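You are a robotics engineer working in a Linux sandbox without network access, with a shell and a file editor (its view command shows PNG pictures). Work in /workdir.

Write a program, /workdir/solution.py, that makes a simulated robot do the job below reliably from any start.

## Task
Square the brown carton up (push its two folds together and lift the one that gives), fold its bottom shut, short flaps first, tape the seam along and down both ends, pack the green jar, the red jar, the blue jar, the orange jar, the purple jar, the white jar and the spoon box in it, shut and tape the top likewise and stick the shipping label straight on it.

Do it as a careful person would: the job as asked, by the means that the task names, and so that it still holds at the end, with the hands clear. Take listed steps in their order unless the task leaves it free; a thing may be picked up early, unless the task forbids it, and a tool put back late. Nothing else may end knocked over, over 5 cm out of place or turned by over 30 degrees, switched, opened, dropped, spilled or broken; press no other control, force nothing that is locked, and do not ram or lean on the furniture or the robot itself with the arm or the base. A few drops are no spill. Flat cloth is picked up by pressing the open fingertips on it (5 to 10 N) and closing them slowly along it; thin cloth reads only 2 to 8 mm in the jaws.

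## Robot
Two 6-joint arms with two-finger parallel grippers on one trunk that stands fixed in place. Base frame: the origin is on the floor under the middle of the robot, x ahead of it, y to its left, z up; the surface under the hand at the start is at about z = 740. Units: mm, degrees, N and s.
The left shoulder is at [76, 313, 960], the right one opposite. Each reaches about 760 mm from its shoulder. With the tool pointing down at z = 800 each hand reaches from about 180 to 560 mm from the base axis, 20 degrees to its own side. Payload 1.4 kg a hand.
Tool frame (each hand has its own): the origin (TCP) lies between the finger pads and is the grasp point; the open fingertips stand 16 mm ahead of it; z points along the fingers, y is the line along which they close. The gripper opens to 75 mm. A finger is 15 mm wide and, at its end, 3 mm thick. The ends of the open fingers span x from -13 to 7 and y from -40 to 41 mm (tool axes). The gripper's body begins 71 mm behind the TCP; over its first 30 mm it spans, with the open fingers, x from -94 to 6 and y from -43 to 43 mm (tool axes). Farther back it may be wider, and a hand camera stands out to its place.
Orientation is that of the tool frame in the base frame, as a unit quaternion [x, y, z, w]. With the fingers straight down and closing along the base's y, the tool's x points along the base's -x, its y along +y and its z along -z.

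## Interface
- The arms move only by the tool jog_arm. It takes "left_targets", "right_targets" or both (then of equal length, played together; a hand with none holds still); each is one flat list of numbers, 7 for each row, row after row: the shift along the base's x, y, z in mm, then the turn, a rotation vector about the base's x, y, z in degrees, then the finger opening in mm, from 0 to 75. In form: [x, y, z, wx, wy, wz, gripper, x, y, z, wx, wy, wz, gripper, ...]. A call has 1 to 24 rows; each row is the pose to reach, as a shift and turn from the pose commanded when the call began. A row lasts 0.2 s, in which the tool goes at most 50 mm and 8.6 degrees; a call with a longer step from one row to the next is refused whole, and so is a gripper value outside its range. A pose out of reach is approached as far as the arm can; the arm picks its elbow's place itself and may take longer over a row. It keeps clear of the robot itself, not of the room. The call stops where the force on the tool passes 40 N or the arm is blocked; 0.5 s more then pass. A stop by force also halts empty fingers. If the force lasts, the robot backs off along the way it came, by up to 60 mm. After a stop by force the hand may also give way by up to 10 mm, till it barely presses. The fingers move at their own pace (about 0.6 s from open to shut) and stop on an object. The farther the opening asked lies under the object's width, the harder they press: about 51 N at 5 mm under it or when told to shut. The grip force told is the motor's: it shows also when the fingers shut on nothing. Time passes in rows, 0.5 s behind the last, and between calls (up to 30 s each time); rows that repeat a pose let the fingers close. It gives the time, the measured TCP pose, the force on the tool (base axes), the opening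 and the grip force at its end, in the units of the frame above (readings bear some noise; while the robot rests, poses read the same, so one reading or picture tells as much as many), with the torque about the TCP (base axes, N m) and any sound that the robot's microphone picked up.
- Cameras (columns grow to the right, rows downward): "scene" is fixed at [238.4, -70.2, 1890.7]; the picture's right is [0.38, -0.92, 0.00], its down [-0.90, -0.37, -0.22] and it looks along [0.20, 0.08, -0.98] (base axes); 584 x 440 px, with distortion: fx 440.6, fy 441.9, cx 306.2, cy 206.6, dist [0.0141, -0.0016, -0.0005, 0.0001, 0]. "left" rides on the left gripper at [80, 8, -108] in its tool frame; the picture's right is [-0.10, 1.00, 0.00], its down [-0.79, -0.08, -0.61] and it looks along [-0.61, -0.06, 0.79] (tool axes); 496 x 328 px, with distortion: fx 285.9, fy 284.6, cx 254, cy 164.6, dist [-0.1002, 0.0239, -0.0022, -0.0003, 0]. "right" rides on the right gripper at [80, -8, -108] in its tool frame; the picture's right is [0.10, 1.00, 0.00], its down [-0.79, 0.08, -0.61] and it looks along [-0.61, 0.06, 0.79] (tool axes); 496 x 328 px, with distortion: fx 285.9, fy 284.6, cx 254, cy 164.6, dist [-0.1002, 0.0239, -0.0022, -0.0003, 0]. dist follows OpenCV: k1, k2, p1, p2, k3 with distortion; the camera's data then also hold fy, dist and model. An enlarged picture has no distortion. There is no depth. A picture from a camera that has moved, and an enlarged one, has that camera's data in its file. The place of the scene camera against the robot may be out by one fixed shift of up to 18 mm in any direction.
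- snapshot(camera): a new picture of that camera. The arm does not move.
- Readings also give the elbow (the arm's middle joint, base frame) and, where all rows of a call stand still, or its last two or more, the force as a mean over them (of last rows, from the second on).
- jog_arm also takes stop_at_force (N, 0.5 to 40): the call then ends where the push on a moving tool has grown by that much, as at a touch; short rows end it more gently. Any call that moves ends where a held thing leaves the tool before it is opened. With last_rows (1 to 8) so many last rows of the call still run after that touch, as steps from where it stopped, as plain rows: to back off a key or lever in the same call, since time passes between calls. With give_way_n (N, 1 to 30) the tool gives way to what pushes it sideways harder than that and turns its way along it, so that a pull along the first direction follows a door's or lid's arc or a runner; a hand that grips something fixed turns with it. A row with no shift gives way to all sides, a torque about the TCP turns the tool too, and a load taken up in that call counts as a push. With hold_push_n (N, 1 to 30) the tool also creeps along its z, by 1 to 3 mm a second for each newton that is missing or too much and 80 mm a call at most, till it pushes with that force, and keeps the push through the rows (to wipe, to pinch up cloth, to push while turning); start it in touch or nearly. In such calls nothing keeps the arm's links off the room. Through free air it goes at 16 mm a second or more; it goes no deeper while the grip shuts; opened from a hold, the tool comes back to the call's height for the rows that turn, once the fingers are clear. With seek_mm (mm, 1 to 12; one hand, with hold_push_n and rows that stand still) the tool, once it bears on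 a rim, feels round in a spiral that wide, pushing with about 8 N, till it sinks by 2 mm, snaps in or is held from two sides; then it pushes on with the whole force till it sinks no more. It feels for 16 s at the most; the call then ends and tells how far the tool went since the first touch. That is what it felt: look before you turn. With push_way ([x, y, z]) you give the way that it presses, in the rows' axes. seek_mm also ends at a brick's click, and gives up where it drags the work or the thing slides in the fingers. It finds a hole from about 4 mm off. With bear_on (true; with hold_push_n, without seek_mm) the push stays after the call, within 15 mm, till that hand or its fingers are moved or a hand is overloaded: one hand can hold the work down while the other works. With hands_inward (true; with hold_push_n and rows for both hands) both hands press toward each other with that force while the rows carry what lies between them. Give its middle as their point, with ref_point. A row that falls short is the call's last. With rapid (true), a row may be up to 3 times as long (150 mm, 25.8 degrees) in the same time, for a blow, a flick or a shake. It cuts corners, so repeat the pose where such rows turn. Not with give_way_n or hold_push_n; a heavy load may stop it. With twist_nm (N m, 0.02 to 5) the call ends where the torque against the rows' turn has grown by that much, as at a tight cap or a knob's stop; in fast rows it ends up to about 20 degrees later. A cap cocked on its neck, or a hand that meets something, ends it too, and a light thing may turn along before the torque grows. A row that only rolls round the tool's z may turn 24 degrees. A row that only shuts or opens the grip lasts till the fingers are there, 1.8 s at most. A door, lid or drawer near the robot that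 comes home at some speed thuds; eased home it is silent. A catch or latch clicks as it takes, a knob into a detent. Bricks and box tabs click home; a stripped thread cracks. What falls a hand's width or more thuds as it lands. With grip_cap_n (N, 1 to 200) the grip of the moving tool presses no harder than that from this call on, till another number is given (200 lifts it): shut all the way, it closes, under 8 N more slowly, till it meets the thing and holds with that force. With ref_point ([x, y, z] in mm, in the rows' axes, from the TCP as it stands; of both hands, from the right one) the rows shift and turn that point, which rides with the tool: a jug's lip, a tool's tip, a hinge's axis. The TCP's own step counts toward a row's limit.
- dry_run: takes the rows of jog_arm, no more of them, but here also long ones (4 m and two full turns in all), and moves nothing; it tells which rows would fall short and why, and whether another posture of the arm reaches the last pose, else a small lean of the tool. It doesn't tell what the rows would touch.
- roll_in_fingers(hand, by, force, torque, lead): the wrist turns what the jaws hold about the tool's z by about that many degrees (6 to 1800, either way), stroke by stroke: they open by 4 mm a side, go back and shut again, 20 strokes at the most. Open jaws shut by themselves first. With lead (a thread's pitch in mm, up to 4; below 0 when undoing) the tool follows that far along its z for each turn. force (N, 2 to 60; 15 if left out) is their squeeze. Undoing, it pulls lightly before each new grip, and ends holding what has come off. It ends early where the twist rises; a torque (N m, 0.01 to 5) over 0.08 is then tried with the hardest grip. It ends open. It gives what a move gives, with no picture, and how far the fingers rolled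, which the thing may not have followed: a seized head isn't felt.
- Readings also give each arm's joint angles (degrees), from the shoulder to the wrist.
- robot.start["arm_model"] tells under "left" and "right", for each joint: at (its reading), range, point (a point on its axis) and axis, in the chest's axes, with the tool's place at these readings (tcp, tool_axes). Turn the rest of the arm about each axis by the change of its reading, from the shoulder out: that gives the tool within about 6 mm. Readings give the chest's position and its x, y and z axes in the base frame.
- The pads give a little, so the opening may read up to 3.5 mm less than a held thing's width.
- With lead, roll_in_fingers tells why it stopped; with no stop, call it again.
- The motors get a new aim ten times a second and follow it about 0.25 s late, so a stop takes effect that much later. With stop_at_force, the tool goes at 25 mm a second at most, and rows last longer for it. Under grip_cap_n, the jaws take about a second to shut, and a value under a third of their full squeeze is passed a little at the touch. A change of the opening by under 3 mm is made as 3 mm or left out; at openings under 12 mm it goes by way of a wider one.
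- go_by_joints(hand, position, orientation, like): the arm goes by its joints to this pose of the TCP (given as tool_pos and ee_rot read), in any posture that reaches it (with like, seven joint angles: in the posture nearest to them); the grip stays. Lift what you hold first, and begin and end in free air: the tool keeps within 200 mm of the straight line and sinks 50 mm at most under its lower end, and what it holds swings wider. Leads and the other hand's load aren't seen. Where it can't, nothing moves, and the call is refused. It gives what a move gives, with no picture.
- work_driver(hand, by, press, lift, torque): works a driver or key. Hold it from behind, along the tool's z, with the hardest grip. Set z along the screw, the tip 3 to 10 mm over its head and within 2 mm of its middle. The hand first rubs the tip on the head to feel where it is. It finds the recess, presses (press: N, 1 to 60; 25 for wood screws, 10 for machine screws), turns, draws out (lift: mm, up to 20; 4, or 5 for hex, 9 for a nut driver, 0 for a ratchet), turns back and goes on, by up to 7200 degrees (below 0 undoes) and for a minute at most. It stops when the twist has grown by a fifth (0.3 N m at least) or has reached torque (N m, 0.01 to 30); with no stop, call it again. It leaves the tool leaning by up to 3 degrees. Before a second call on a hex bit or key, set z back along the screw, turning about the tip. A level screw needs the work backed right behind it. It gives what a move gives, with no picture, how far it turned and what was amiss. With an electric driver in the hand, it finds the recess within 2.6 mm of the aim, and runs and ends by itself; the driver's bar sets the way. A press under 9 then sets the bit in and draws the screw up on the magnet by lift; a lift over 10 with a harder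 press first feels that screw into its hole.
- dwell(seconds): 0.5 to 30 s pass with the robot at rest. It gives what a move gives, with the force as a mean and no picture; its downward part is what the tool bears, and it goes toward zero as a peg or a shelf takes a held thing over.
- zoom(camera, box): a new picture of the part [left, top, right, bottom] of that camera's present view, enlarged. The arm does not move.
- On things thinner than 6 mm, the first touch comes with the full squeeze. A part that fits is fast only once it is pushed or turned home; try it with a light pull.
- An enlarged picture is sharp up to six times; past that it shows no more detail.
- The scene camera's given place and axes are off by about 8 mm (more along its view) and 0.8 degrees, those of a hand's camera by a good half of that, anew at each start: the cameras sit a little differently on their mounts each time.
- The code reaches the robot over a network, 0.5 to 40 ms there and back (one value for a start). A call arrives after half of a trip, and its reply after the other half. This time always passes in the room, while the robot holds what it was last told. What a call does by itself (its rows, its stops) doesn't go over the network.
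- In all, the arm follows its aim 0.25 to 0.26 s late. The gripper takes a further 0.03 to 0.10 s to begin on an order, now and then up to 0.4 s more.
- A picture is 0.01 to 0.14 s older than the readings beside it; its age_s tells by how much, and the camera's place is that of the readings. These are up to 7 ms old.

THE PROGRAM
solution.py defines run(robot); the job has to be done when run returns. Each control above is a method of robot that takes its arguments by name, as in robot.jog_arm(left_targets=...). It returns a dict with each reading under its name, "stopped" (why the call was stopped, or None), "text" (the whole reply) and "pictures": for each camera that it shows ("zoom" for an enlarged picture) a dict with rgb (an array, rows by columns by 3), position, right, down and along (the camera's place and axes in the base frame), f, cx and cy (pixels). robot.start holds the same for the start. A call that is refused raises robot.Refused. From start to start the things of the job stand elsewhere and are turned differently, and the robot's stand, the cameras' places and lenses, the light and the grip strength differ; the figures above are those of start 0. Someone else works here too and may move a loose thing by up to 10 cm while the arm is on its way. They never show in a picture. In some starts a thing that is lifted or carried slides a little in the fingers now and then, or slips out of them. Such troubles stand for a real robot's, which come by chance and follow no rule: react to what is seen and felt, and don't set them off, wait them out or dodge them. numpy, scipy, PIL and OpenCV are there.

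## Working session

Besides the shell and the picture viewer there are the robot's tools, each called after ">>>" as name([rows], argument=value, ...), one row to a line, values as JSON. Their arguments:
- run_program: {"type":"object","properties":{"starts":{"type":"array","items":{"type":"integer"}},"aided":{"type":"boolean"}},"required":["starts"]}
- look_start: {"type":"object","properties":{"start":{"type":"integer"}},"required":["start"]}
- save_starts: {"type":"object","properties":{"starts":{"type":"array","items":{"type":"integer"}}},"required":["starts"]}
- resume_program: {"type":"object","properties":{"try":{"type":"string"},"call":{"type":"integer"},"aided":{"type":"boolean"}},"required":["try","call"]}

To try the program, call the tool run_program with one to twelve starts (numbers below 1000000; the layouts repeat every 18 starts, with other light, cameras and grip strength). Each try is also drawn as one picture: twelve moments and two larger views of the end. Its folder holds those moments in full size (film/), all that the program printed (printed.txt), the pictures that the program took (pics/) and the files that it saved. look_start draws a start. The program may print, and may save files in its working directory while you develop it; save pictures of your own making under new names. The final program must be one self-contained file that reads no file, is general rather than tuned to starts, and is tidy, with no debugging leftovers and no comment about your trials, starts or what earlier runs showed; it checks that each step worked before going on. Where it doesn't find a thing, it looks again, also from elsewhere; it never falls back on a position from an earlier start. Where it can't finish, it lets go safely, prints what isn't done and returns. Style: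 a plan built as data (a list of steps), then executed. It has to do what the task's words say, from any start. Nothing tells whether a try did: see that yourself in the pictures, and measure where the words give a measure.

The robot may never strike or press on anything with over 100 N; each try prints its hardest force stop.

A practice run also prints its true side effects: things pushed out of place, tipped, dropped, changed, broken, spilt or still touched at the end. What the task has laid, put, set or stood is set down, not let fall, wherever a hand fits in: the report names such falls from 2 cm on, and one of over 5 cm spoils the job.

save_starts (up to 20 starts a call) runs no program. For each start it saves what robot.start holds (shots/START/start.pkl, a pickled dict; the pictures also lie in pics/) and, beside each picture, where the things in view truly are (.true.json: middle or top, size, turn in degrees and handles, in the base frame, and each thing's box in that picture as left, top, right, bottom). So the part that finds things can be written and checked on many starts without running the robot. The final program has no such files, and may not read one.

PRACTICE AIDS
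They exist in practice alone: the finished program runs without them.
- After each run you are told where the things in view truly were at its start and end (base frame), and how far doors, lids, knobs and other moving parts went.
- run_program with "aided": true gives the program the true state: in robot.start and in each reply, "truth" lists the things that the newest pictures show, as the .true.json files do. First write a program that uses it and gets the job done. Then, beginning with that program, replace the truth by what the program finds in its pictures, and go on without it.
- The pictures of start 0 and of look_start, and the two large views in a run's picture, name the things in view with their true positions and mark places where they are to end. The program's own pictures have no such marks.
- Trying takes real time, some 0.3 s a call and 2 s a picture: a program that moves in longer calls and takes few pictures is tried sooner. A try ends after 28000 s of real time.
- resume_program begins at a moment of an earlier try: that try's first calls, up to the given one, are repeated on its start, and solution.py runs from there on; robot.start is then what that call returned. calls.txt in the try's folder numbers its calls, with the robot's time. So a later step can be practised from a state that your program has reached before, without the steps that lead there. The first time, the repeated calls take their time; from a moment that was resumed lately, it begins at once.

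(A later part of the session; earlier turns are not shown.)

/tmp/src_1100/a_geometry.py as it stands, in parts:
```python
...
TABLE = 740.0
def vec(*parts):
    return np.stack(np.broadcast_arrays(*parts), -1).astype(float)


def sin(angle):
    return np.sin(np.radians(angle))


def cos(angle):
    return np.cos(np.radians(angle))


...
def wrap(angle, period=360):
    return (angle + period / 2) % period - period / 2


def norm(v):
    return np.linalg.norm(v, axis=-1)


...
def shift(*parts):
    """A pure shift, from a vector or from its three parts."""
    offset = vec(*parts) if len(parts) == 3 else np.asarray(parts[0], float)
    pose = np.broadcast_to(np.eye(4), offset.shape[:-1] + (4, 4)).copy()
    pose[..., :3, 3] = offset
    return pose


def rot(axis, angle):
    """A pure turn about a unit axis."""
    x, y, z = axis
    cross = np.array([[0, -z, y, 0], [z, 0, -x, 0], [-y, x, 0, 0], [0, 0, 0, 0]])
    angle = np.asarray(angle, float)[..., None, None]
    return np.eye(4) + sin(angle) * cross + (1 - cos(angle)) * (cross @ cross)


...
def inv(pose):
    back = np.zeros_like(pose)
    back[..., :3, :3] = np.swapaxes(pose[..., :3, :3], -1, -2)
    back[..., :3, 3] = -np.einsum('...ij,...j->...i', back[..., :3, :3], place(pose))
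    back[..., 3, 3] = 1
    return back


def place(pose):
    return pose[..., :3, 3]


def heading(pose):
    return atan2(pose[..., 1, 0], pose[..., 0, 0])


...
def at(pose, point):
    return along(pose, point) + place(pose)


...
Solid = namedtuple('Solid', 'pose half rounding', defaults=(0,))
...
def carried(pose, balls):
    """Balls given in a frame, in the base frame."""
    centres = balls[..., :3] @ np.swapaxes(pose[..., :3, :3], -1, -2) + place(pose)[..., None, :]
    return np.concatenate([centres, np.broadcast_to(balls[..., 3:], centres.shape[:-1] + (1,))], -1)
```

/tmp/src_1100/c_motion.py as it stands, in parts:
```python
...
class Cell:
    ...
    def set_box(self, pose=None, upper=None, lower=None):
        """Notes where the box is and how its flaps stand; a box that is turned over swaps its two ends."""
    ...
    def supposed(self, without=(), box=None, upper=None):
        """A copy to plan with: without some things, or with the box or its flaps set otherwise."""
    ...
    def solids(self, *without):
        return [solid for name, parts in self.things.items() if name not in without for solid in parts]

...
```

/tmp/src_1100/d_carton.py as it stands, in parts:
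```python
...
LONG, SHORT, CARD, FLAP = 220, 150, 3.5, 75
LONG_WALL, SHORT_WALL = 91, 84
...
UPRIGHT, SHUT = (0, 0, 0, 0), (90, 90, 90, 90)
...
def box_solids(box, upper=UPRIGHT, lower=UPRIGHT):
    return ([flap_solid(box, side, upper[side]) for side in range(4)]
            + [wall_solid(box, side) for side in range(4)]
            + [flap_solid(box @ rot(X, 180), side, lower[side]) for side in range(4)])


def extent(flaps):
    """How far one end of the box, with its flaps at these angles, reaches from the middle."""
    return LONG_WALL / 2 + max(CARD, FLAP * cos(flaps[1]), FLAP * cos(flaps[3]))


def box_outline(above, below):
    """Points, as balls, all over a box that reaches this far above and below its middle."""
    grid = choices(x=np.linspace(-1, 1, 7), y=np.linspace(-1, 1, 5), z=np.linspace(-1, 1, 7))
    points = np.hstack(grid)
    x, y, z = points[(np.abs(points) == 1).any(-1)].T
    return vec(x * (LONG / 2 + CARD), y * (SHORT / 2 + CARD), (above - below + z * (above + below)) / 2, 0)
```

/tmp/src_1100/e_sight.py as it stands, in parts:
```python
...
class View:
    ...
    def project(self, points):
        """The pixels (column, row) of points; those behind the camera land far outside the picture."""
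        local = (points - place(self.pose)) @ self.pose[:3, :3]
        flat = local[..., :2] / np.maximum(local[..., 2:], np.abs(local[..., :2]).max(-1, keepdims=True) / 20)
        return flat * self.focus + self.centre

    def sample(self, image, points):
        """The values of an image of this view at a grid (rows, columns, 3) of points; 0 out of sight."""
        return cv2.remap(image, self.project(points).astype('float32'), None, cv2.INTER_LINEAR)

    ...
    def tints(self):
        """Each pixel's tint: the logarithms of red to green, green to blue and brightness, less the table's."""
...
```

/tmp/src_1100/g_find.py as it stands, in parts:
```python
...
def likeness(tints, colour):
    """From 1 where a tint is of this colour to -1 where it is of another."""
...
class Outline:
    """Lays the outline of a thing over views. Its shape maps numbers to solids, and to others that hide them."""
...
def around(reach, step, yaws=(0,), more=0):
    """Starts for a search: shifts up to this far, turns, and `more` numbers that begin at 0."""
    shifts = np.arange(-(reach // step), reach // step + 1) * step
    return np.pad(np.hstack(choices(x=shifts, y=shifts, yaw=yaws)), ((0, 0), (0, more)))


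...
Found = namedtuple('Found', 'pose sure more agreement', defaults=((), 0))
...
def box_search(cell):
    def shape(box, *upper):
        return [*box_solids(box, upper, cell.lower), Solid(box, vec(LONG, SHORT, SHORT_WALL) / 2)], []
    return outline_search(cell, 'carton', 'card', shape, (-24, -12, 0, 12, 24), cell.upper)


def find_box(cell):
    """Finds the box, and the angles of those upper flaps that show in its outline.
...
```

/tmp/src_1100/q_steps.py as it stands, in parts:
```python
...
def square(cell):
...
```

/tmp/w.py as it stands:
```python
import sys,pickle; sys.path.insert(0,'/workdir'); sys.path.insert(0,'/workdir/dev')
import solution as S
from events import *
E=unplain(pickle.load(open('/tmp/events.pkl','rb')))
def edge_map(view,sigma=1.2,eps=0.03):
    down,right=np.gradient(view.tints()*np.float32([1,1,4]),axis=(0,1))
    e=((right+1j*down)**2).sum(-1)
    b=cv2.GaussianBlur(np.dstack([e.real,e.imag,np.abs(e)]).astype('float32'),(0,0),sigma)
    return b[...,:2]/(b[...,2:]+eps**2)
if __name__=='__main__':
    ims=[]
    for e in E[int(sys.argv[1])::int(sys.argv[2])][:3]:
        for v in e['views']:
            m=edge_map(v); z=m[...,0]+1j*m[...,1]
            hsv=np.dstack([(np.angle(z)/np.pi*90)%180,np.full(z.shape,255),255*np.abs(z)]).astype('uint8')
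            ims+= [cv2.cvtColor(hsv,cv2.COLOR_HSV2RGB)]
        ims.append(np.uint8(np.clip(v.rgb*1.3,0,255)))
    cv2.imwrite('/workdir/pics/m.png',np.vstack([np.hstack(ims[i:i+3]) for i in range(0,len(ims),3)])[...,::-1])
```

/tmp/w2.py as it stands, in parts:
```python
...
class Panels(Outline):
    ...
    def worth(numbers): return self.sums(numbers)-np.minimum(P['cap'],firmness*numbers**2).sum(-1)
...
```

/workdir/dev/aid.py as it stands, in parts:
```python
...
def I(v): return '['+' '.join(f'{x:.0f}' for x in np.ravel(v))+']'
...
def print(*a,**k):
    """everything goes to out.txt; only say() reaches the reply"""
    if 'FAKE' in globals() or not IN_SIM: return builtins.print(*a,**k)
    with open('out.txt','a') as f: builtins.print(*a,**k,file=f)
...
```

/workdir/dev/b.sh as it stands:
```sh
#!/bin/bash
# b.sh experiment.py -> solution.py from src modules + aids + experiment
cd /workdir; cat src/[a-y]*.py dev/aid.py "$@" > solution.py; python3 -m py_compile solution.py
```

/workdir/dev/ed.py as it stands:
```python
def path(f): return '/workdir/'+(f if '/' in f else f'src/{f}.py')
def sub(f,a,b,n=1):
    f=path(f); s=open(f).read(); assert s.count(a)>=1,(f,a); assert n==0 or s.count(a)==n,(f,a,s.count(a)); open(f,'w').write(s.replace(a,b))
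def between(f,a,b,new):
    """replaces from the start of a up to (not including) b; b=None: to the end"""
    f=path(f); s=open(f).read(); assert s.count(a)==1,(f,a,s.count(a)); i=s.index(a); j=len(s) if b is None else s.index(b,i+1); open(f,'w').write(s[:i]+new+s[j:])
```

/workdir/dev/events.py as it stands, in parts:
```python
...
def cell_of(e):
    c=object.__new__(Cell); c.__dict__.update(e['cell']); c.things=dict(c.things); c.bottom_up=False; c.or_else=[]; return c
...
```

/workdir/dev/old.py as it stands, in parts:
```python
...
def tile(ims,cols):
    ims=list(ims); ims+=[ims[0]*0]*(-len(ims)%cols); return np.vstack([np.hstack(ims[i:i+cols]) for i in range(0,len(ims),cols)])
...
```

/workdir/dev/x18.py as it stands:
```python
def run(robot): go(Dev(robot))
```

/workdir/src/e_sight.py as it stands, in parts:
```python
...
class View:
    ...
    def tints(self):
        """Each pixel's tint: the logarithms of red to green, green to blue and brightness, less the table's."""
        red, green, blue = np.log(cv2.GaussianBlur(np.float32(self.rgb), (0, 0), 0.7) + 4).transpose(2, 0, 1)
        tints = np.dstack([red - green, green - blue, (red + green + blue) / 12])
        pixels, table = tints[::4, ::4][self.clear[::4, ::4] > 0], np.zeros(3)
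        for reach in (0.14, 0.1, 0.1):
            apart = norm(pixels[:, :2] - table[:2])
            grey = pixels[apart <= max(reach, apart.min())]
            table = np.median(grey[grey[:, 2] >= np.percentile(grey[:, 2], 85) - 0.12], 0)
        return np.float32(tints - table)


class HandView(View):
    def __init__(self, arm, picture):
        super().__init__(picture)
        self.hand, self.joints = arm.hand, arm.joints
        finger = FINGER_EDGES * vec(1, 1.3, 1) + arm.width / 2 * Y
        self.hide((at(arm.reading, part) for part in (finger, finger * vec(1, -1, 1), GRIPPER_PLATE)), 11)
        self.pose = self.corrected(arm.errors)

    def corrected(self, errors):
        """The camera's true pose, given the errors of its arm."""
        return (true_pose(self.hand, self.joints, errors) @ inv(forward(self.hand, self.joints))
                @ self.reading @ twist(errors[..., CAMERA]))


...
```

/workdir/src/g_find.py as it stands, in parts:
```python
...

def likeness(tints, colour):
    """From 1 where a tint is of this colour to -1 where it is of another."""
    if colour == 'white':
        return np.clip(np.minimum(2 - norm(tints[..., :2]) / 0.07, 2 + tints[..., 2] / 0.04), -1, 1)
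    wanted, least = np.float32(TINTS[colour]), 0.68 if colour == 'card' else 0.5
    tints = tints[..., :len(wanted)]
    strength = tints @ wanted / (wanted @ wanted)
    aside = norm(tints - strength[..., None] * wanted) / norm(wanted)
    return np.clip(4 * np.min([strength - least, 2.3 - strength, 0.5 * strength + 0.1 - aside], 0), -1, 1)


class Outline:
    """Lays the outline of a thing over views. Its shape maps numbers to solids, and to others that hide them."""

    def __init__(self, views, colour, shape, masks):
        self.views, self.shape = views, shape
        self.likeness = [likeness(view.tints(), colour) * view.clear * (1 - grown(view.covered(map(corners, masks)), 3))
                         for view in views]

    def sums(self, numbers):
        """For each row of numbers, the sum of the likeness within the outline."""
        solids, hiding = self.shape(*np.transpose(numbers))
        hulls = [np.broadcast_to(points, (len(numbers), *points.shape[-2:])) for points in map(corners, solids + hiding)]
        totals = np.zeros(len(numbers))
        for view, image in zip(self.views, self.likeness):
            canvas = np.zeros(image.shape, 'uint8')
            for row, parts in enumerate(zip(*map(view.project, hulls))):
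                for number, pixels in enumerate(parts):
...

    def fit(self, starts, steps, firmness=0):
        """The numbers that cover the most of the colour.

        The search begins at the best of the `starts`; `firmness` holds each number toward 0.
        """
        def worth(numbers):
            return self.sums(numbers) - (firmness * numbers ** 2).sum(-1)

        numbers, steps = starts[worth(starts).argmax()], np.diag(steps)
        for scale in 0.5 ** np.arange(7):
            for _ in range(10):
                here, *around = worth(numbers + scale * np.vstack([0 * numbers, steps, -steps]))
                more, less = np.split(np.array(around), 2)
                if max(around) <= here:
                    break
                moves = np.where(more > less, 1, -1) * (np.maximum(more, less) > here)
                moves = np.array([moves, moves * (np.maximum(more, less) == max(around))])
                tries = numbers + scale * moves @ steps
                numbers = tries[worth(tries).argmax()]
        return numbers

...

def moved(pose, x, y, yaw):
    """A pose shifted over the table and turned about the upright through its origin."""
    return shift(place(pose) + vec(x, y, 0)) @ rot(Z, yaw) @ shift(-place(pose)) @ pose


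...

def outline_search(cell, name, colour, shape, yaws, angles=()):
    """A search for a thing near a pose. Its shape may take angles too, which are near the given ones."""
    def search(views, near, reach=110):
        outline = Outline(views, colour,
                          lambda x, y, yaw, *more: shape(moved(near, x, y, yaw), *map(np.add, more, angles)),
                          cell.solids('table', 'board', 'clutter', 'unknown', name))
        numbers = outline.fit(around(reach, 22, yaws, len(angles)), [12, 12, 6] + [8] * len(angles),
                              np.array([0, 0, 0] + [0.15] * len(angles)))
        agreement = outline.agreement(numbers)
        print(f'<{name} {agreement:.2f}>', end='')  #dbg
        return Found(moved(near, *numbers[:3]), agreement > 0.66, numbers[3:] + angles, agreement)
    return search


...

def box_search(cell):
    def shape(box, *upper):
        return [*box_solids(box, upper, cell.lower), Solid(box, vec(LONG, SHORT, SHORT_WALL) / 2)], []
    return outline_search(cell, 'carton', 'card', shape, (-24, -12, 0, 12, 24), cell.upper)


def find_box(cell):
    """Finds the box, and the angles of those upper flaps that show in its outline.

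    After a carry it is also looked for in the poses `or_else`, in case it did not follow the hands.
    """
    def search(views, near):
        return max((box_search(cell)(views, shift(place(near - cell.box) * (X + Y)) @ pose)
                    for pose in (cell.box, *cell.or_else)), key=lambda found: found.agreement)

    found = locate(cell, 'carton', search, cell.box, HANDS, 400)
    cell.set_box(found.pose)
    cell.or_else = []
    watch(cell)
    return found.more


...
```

View /workdir/pics/m.png

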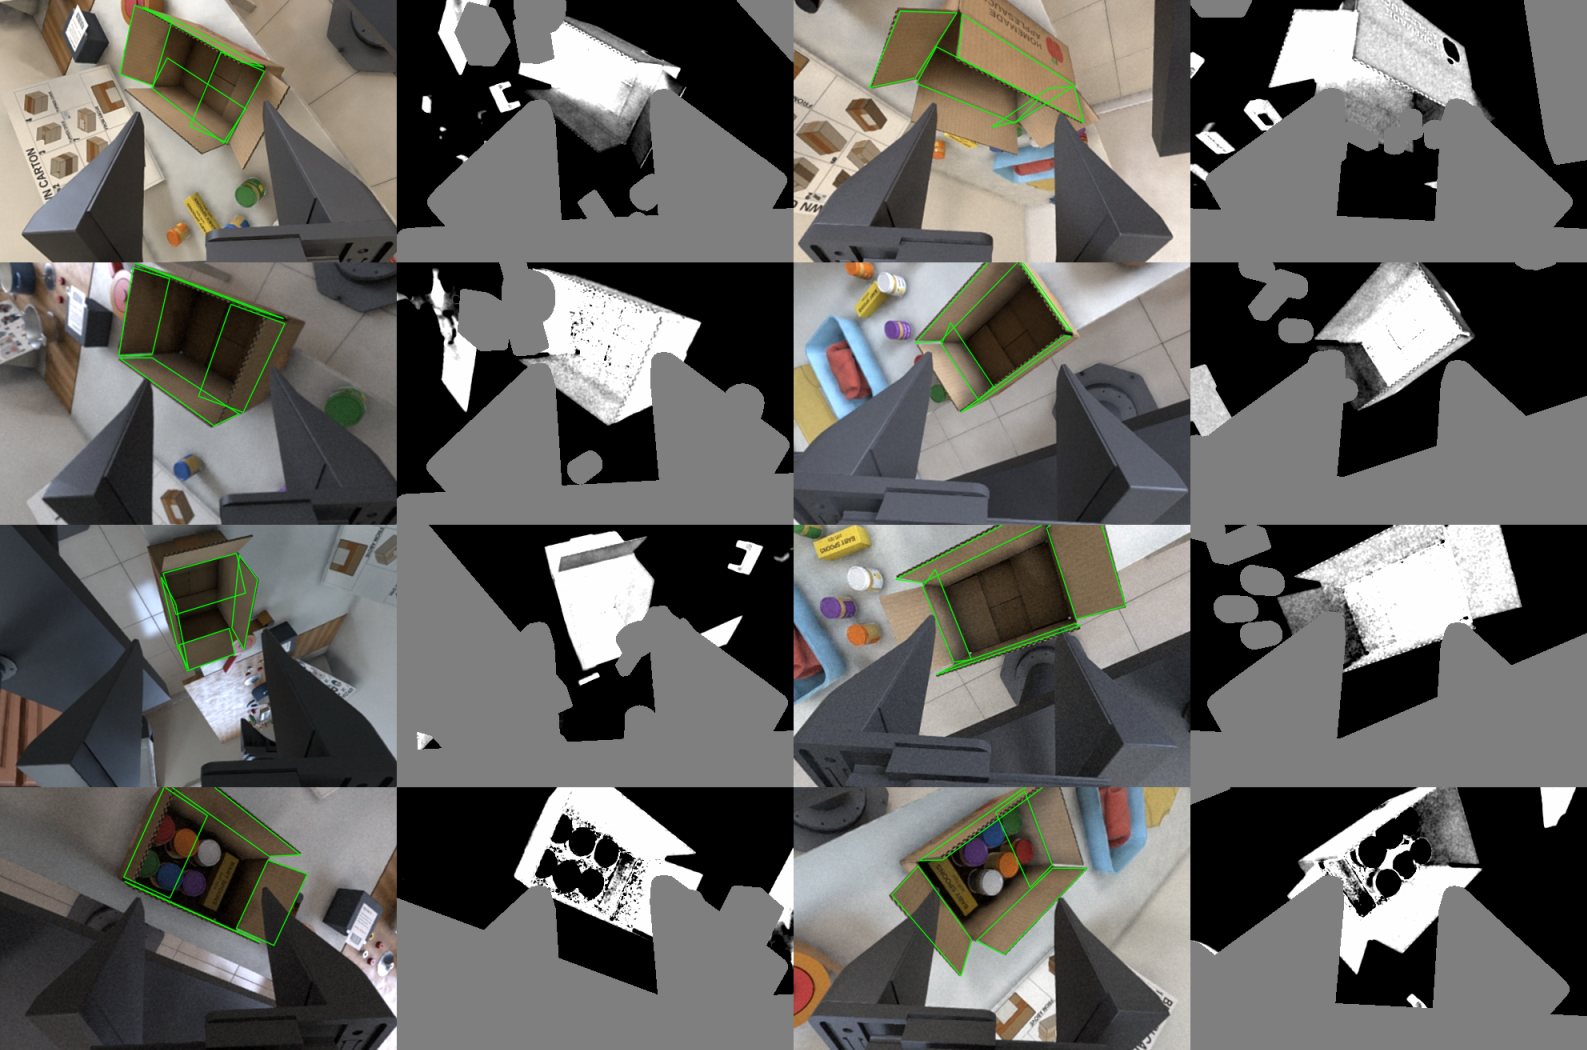

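```bash
cd /tmp; export OMP_NUM_THREADS=1; (python3 w2.py sil=0 > a1.txt; python3 w2.py sil=0 eps=0.07 bias=0.2 > a3.txt ) & (python3 w2.py sil=0.08 > a2.txt;  python3 w2.py sil=0 sigma=2 bias=0.15 > a4.txt); wait; for a in 1 2; do cut -c1-120 a$a.txt; done; tail -n2 a3.txt a4.txt
```

```text
4 1 464 [0 2] 0.6 [94 51 94 94] [4 -39 4 3] sup 0.48 sil 0.81 [29 42 37 52] [99 582 49 369] 0.6s
5 1 486 [0 -21] 1.6 [96 90 90 90] [6 0 -0 -0] sup 0.45 sil 0.18 [34 55 44 55] [41 473 49 594] 0.5s
7 1 530 [-0 -0] 0.1 [84 50 83 74] [-6 -40 -7 -16] sup 0.61 sil 0.81 [53 60 43 43] [44 332 51 56] 0.4s
21 4 476 [2 1] -0.5 [96 55 96 72] [6 -35 6 -18] sup 0.59 sil 0.66 [37 48 25 55] [155 539 33 445] 0.7s
26 12 296 [12 2] -0.4 [-3 -0 2 0] [-2 -2 3 -1] sup 0.55 sil 0.67 [34 67 36 66] [339 494 356 575] 0.5s
30 12 441 [2 -0] -0.7 [98 55 59 72] [7 -35 -31 -18] sup 0.55 sil 0.80 [29 46 38 51] [156 515 166 431] 0.4s
31 12 471 [3 -0] 0.6 [82 45 78 77] [-8 -45 -12 -13] sup 0.75 sil 0.70 [45 74 49 45] [54 209 25 45] 0.5s
38 14 445 [-2 1] 0.5 [96 55 96 72] [6 -35 6 -18] sup 0.58 sil 0.80 [34 57 26 58] [192 564 81 451] 0.4s
39 14 467 [-1 -0] 0.7 [78 53 84 75] [-12 -37 -6 -15] sup 0.61 sil 0.81 [46 63 57 47] [74 261 61 55] 0.4s
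48 15 372 [0 -0] -0.0 [95 49 -8 46] [5 0 -97 -2] sup 0.66 sil 0.86 [25 78 51 68] [155 648 342 597] 0.4s
50 15 491 [-4 -0] 0.5 [97 54 72 71] [7 -36 -18 -19] sup 0.57 sil 0.76 [33 44 39 52] [183 559 161 444] 0.4s
51 15 513 [-2 -0] -0.0 [84 72 85 70] [-6 -18 -5 -20] sup 0.74 sil 0.69 [51 82 47 80] [53 367 37 166] 0.4s
53 15 555 [-9 -0] -1.0 [-7 -0 -29 -3] [8 -2 -11 -2] sup 0.65 sil 0.37 [65 61 59 60] [350 542 275 497] 0.6s
59 16 433 [1 -2] 0.4 [99 92 41 70] [9 2 -49 -21] sup 0.51 sil 0.75 [26 36 53 47] [164 545 188 419] 0.4s
65 17 487 [1 2] 0.0 [87 56 61 72] [-4 -34 -31 -18] sup 0.50 sil 0.76 [29 41 34 49] [232 592 183 500] 0.6s
66 17 509 [2 -0] 0.3 [82 50 78 76] [-8 -40 -12 -14] sup 0.69 sil 0.88 [50 65 54 59] [58 253 62 47] 0.6s
74 17 897 [-1 2] 0.1 [89 -2 67 47] [2 -0 117 0] sup 0.68 sil 0.81 [53 70 52 70] [298 528 211 405] 0.8s
77 17 1026 [3 1] -0.2 [113 95 6 95] [23 5 0 6] sup 0.69 sil 0.95 [59 68 76 69] [160 631 283 638] 0.6s
{'lam': 1.5, 'bias': 0.25, 'sigma': 1.2, 'eps': 0.04, 'firm': 0.02, 'sil': 0.0, 'cap': 60} 
 73 median [1.2 0.9 0.5 3.6] p90 [ 3.   2.   1.  36.6]
4 1 464 [0 2] 0.3 [94 51 94 94] [4 -39 3 3] sup 0.48 sil 0.81 [29 42 34 51] [99 582 49 370] 1.1s
5 1 486 [-2 -0] 0.6 [97 72 96 92] [7 -18 6 2] sup 0.56 sil 0.67 [34 46 40 47] [70 496 118 439] 0.8s
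7 1 530 [-0 -0] 0.3 [84 50 83 80] [-6 -40 -7 -10] sup 0.61 sil 0.82 [52 60 43 42] [44 332 51 38] 0.6s
21 4 476 [2 1] -0.5 [96 55 96 72] [6 -35 6 -18] sup 0.59 sil 0.66 [37 48 25 55] [155 539 33 445] 0.6s
26 12 296 [11 1] -0.4 [-2 -0 1 0] [-1 -2 2 -1] sup 0.54 sil 0.65 [33 69 36 64] [331 494 355 575] 0.7s
30 12 441 [3 -2] -0.9 [97 96 97 71] [6 6 7 -19] sup 0.55 sil 0.89 [30 41 38 51] [180 441 98 431] 0.8s
31 12 471 [3 -0] 0.6 [82 45 78 84] [-8 -45 -12 -6] sup 0.75 sil 0.75 [45 74 49 47] [54 209 25 27] 0.9s
38 14 445 [-2 1] 0.5 [96 55 96 72] [6 -35 6 -18] sup 0.58 sil 0.80 [34 58 26 58] [192 564 81 449] 0.8s
39 14 467 [-2 -0] 1.0 [78 53 84 77] [-12 -37 -6 -13] sup 0.61 sil 0.83 [43 63 55 47] [76 262 61 49] 0.7s
50 15 491 [-3 -0] 0.5 [97 55 72 71] [7 -35 -18 -19] sup 0.56 sil 0.80 [32 45 37 52] [183 558 172 443] 0.9s
51 15 513 [-2 -0] -0.0 [84 72 85 70] [-6 -18 -5 -20] sup 0.74 sil 0.69 [51 82 47 80] [53 367 37 166] 0.6s
59 16 433 [1 -2] 0.4 [99 92 96 69] [9 2 6 -21] sup 0.50 sil 0.77 [26 36 42 45] [164 545 96 431] 0.8s
65 17 487 [4 1] -0.5 [105 93 63 96] [14 2 -28 5] sup 0.48 sil 0.92 [36 33 35 46] [147 554 281 349] 0.7s
66 17 509 [1 -0] 0.3 [82 77 75 75] [-8 -13 -15 -15] sup 0.70 sil 0.92 [52 72 54 59] [58 142 67 47] 0.6s
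77 17 1026 [1 0] 0.0 [-20 93 5 93] [-110 4 -1 4] sup 0.67 sil 0.87 [47 68 76 70] [368 635 279 641] 0.9s
{'lam': 1.5, 'bias': 0.25, 'sigma': 1.2, 'eps': 0.04, 'firm': 0.02, 'sil': 0.08, 'cap': 60} 
 73 median [1.1 0.8 0.5 3.3] p90 [ 3.3  1.8  0.9 33.6]
==> a3.txt <==
{'lam': 1.5, 'bias': 0.2, 'sigma': 1.2, 'eps': 0.07, 'firm': 0.02, 'sil': 0.0, 'cap': 60} 
 73 median [1.3 0.7 0.5 3.5] p90 [ 3.6  1.7  1.  36.6]

==> a4.txt <==
{'lam': 1.5, 'bias': 0.15, 'sigma': 2.0, 'eps': 0.04, 'firm': 0.02, 'sil': 0.0, 'cap': 60} 
 73 median [1.4 0.7 0.5 4.4] p90 [ 2.9  2.1  1.  38.7]
```

```bash
cd /workdir; cat > /tmp/e.py <<'E'
import sys; sys.path.insert(0,'/workdir/dev')
from ed import *
sub('e_sight','''        return np.float32(tints - table)
''','''        return np.float32(tints - table)

    def edges(self):
        """Each pixel's edge, as a vector at twice the angle of its gradient and of length 1 if plain, and `clear`."""
        down, right = np.gradient(self.tints() * np.float32([1, 1, 4]), axis=(0, 1))
        edges = ((right + 1j * down) ** 2).sum(-1)
        edges = cv2.GaussianBlur(np.float32(np.dstack([edges.real, edges.imag, np.abs(edges)])), (0, 0), 1.2)
        return np.dstack([edges[..., :2] / (edges[..., 2:] + 0.05 ** 2), self.clear])

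    def trace(self, edges, lines):
        """For even rows of points (n, ..., k, 3): how well an edge runs along each, and its share of the line in pixels."""
        pixels = self.project(lines)
        step = (pixels[..., 1:2, :] - pixels[..., :1, :]) @ (1, 1j)
        found = self.sample(edges, lines.reshape(len(lines), -1, 3)).reshape(lines.shape)
        return -(found[..., :2] @ (1, 1j) * np.exp(-2j * np.angle(step))).real, np.minimum(np.abs(step), 40) * found[..., 2]
''')
between('g_find','    def fit(self, starts, steps, firmness=0):','        for scale in 0.5','''    def worth(self, numbers):
        return self.sums(numbers) - np.minimum(self.firmness * numbers ** 2, 150).sum(-1)

    def fit(self, starts, steps, halvings=7):
        """The numbers of the most worth, searched from the best of the `starts` in ever finer steps."""
        numbers, steps = starts[self.worth(starts).argmax()], np.diag(steps)[np.flatnonzero(steps)]
''')
sub('g_find','np.arange(7):','np.arange(halvings):')
sub('g_find','around = worth(','around = self.worth(')
sub('g_find','tries[worth(','tries[self.worth(')
between('g_find','    """Lays the outline of a thing over views.','        self.likeness = [','''    """Lays the outline of a thing over views.

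    Its shape maps numbers to solids, and to others that hide them; `firmness` holds each number toward 0.
    """

    def __init__(self, views, colour, shape, masks, firmness=0):
        self.views, self.shape, self.firmness = views, shape, firmness
''')
sub('g_find','''def moved(pose, x, y, yaw):''','''class Wireframe(Outline):
    """Also lays the rims of a thing's thin panels over the edges in the views."""

    SPAN = np.linspace(-0.88, 0.88, 8)
    RIMS = np.array([vec(SPAN, 0, 1), vec(1, 0, SPAN), vec(-1, 0, SPAN), vec(SPAN, 0, -1)])

    def __init__(self, plainness, views, *more):
        super().__init__(views, *more)
        self.plainness, self.edges = np.array(plainness)[..., None], [view.edges() for view in views]

    def rims(self, numbers):
        """For each row of numbers and each panel: the length of its rims that is borne out, and that is in sight."""
        panels, _ = self.shape(*np.transpose(numbers))
        poses = np.stack(np.broadcast_arrays(*(panel.pose for panel in panels)), 1)
        halves, back = np.array([panel.half for panel in panels])[:, None], np.linalg.inv(poses)
        lines = at(poses[:, :, None, None], self.RIMS * halves[:, None])
        local = np.float32(lines.reshape(len(poses), 1, -1, 3) @ np.swapaxes(back[..., :3, :3], -1, -2)
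                           + place(back)[:, :, None])
        borne = in_sight = 0
        for view, edges in zip(self.views, self.edges):
            eye = np.float32(at(back, place(view.pose)))[:, :, None]
            behind = -local[..., 1] * np.sign(eye[..., 1])
            crossing = local + (eye - local) * (behind / (np.abs(behind) + np.abs(eye[..., 1])))[..., None]
            hidden = ((behind > 2.5) & (np.abs(crossing) < halves)[..., ::2].all(-1)).any(1)
            support, lengths = view.trace(edges, lines)
            lengths = lengths * self.plainness * ~hidden.reshape(lengths.shape)
            borne, in_sight = borne + (support * lengths).sum((-1, -2)), in_sight + lengths.sum((-1, -2))
        return borne, in_sight

    def sums(self, numbers):
        borne, in_sight = self.rims(numbers)
        return (borne - in_sight / 4).sum(-1) + super().sums(numbers) / 12


def moved(pose, x, y, yaw):''')
sub('g_find','''cell.solids('table', 'board', 'clutter', 'unknown', name))
        numbers = outline.fit(around(reach, 22, yaws, len(angles)), [12, 12, 6] + [8] * len(angles),
                              np.array([0, 0, 0] + [0.15] * len(angles)))''','''in_front(cell, name), np.array([0, 0, 0] + [0.15] * len(angles)))
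        numbers = outline.fit(around(reach, 22, yaws, len(angles)), [12, 12, 6] + [8] * len(angles))''')
sub('g_find','''def outline_search(cell''','''def in_front(cell, name):
    """The solids that may hide a part of this thing."""
    return cell.solids('table', 'board', 'clutter', 'unknown', name)


def outline_search(cell''')
between('g_find','def box_search(cell):','def find_box(cell):','''def box_search(cell, flaps_free=True):
    """A search for the box near a pose, by its colour and its edges. It may be a little out of square."""
    def search(views, near, reach=110):
        def shape(x, y, yaw, skew, *bends):
            box = moved(near, x, y, yaw) @ (np.eye(4) + sin(skew)[..., None, None] * np.outer((1, 0, 0, 0), (0, 1, 0, 0)))
            inside = Solid(box @ rot(X, 90), vec(LONG, SHORT_WALL, SHORT) / 2)
            return [*box_solids(box, [*map(np.add, bends, cell.upper)], cell.lower), inside], []

        lower, masks = (1, 1, 1, 0.5) if cell.lower == UPRIGHT else (0, 0.5, 0.5, 0.5), in_front(cell, 'carton')
        plainness = [(1, 1, 1, 0.5) if free else (0, 0.5, 0.5, 0.5)] * 4 + [(0, 0.5, 0.5, 0)] * 4 + [lower] * 4 + [(0,) * 4]
        frame = Wireframe(plainness, views, 'card', shape, masks, vec(0, 0, 0, 1, *[0.04] * 4))
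        starts = around(reach, 22, (-24, -12, 0, 12, 24), 5)
        numbers = Outline(views, 'card', shape, masks).fit(starts, [12, 12, 6, 0, 0, 0, 0, 0], 2)
        numbers = frame.fit(numbers + around(8, 4, (-2, 0, 2), 5), [3, 3, 2, 2, 0, 0, 0, 0], 2)
        for _ in range(2):
            for side in range(4 * free):
                tries = np.tile(numbers, (38, 1))
                tries[1:, 4 + side] = np.arange(-80, 101, 5) - cell.upper[side]
                numbers = frame.fit(tries, [0], 0)
            numbers = frame.fit(numbers[None], [4, 4, 2, 2] + [4 * free] * 4, 4)
        borne, in_sight = frame.rims(numbers[None])
        support = borne.sum() / (in_sight.sum() + 200)
        print(f'<box {support:.2f} skew {numbers[3]:.0f}>', end='')  #dbg
        return Found(moved(near, *numbers[:3]), support > 0.38, numbers[4:] + cell.upper, frame.worth(numbers[None])[0])

    free = flaps_free and cell.upper != SHUT
    return search


''')
sub('g_find',"0.68 if colour == 'card' else 0.5","CARD_LEAST if colour == 'card' else 0.5")
sub('g_find',"def likeness(","CARD_LEAST = 0.68\ndef likeness(")
E
python3 /tmp/e.py; dev/b.sh dev/x18.py; cat > /tmp/w4.py <<'E'
from w import *
import time
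P=dict(least=0.68,shift=0,step=1,alt=0,scene=0)
for a in sys.argv[1:]:
    if '=' in a: k,v=a.split('='); P[k]=float(v)
S.CARD_LEAST=P['least']; R=[]; rng=np.random.default_rng(1); out=[]
S.print=lambda *a,**k:out.append(a[0])
for k,e in list(enumerate(E))[::int(P['step'])]:
    c=cell_of(e); t0=time.time(); c.upper=tuple(c.upper); c.lower=tuple(c.lower); out.clear()
    if abs(e['mid'][2]-place(c.box)[2])>12: continue
    views=e['views']+[e['scene']]*int(P['scene']); a=rng.uniform(0,360)
    near=moved(c.box,P['shift']*cos(a),P['shift']*sin(a),P['shift']/6*rng.choice([-1,1]))
    f=box_search(c)(views,near,110 if P['shift'] or norm(e['mid']-place(c.box))>30 else 22); B=f.pose; ang=f.more
    err=at(inv(B),e['mid']); ey=wrap(heading(B)-e['yaw'],180); da=ang-(e['angles'] if e['angles'] is not None else c.upper); alt=[]
    if P['alt']:
        for tip in (90,-90):
            c2=c.supposed(); A=c.box@rot(X,tip); o=carried(A,box_outline(extent(c.upper),extent(c.lower))); c2.set_box(shift(0,0,TABLE-o[:,2].min())@A)
            alt.append(box_search(c2)(views,c2.box,66).agreement)
    R.append([*err[:2],ey,np.nanmax(np.abs(da),initial=0)])
    if 'v' in sys.argv or norm(err[:2])>5 or R[-1][3]>12 or not f.sure or max(alt,default=0)>.7*f.agreement: print(k,e['run'][9:],e['n'],I(err[:2]),f'{ey:.1f}',I(ang),I(da),*out,I(f.agreement),I(alt),f'{time.time()-t0:.1f}s')
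R=np.array(R); print(P,'\n',len(R),'median',np.median(np.abs(R),0).round(1),'p90',np.percentile(np.abs(R),90,axis=0).round(1))
E
cd /tmp; export OMP_NUM_THREADS=1; python3 w4.py > a1.txt & python3 w4.py least=0.5 > a2.txt; wait; cat a1.txt a2.txt
```

```text
17 4 317 [6 3] 0.0 [-4 -0 -2 2] [-3 -2 -1 0] <box 0.57 skew 2> [1654] [] 0.7s
26 12 296 [7 0] 0.3 [-1 2 -4 0] [-0 0 -3 -1] <box 0.54 skew 5> [1978] [] 0.9s
77 17 1026 [3 -0] -0.7 [90 90 90 90] [0 1 84 1] <box 0.47 skew -1> [2052] [] 0.5s
{'least': 0.68, 'shift': 0, 'step': 1, 'alt': 0, 'scene': 0} 
 73 median [1.1 0.7 0.4 2.1] p90 [3.5 2.1 0.7 4.3]
17 4 317 [5 2] 0.0 [-2 -0 -2 1] [-2 -2 -2 -0] <box 0.57 skew 2> [2715] [] 0.7s
26 12 296 [7 2] 0.3 [-1 0 -4 2] [-0 -1 -2 1] <box 0.53 skew 5> [3093] [] 0.8s
77 17 1026 [2 0] -0.7 [90 90 90 90] [0 1 84 1] <box 0.47 skew -1> [2086] [] 0.5s
{'least': 0.5, 'shift': 0, 'step': 1, 'alt': 0, 'scene': 0} 
 73 median [1.1 0.7 0.3 2.2] p90 [3.4 2.  0.7 4.2]
```

```bash
cd /workdir; ls; ls src dev; wc -l src/*.py
```

```text
__pycache__
dev
pics
runs
shots
solution.py
src
start0
dev:
aid.py
b.sh
ba.py
ba2.py
boxfit.py
build.sh
cal.py
e1.py
e2.py
e3.py
e4.py
e5.py
e6.py
e7.py
ed.py
events.py
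f.sh
f1.py
f2.py
f3.py
f4.py
f_draft.py
fake.py
fit1.py
fit2.py
last.sh
lay.py
layouts.pkl
lib.py
mont.py
off.py
offr.sh
offs.sh
old.py
pat.py
plot.py
replay.py
rl.py
t1.py
t10.py
t11.py
t12.py
t13.py
t14.py
t15.py
t2.py
t20.py
t21.py
t22.py
t23.py
t24.py
t25.py
t26.py
t27.py
t28.py
t3.py
t30.py
t31.py
t32.py
t33.py
t34.py
t35.py
t36.py
t37.py
t38.py
t39.py
t4.py
t40.py
t41.py
t42.py
t43.py
t44.py
t45.py
t46.py
t47.py
t48.py
t49.py
t5.py
t50.py
t51.py
t52.py
t6.py
t7.py
t8.py
t9.py
v.py
vis.py
x0.py
x1.py
x10.py
x11.py
x12.py
x13.py
x14.py
x15.py
x16.py
x17.py
x18.py
x19.py
x2.py
x3.py
x4.py
x5.py
x6.py
x7.py
x8.py
x9.py

src:
a_geometry.py
b_arm.py
c_motion.py
d_carton.py
e_sight.py
f_calibrate.py
g_find.py
h_survey.py
l_handle.py
m_fold.py
n_tape.py
o_pack.py
p_label.py
q_steps.py
r_plan.py
   189 src/a_geometry.py
   132 src/b_arm.py
   382 src/c_motion.py
    64 src/d_carton.py
   189 src/e_sight.py
   130 src/f_calibrate.py
   314 src/g_find.py
   173 src/h_survey.py
    51 src/l_handle.py
   349 src/m_fold.py
   196 src/n_tape.py
   178 src/o_pack.py
   112 src/p_label.py
   204 src/q_steps.py
    62 src/r_plan.py
  2725 total
```

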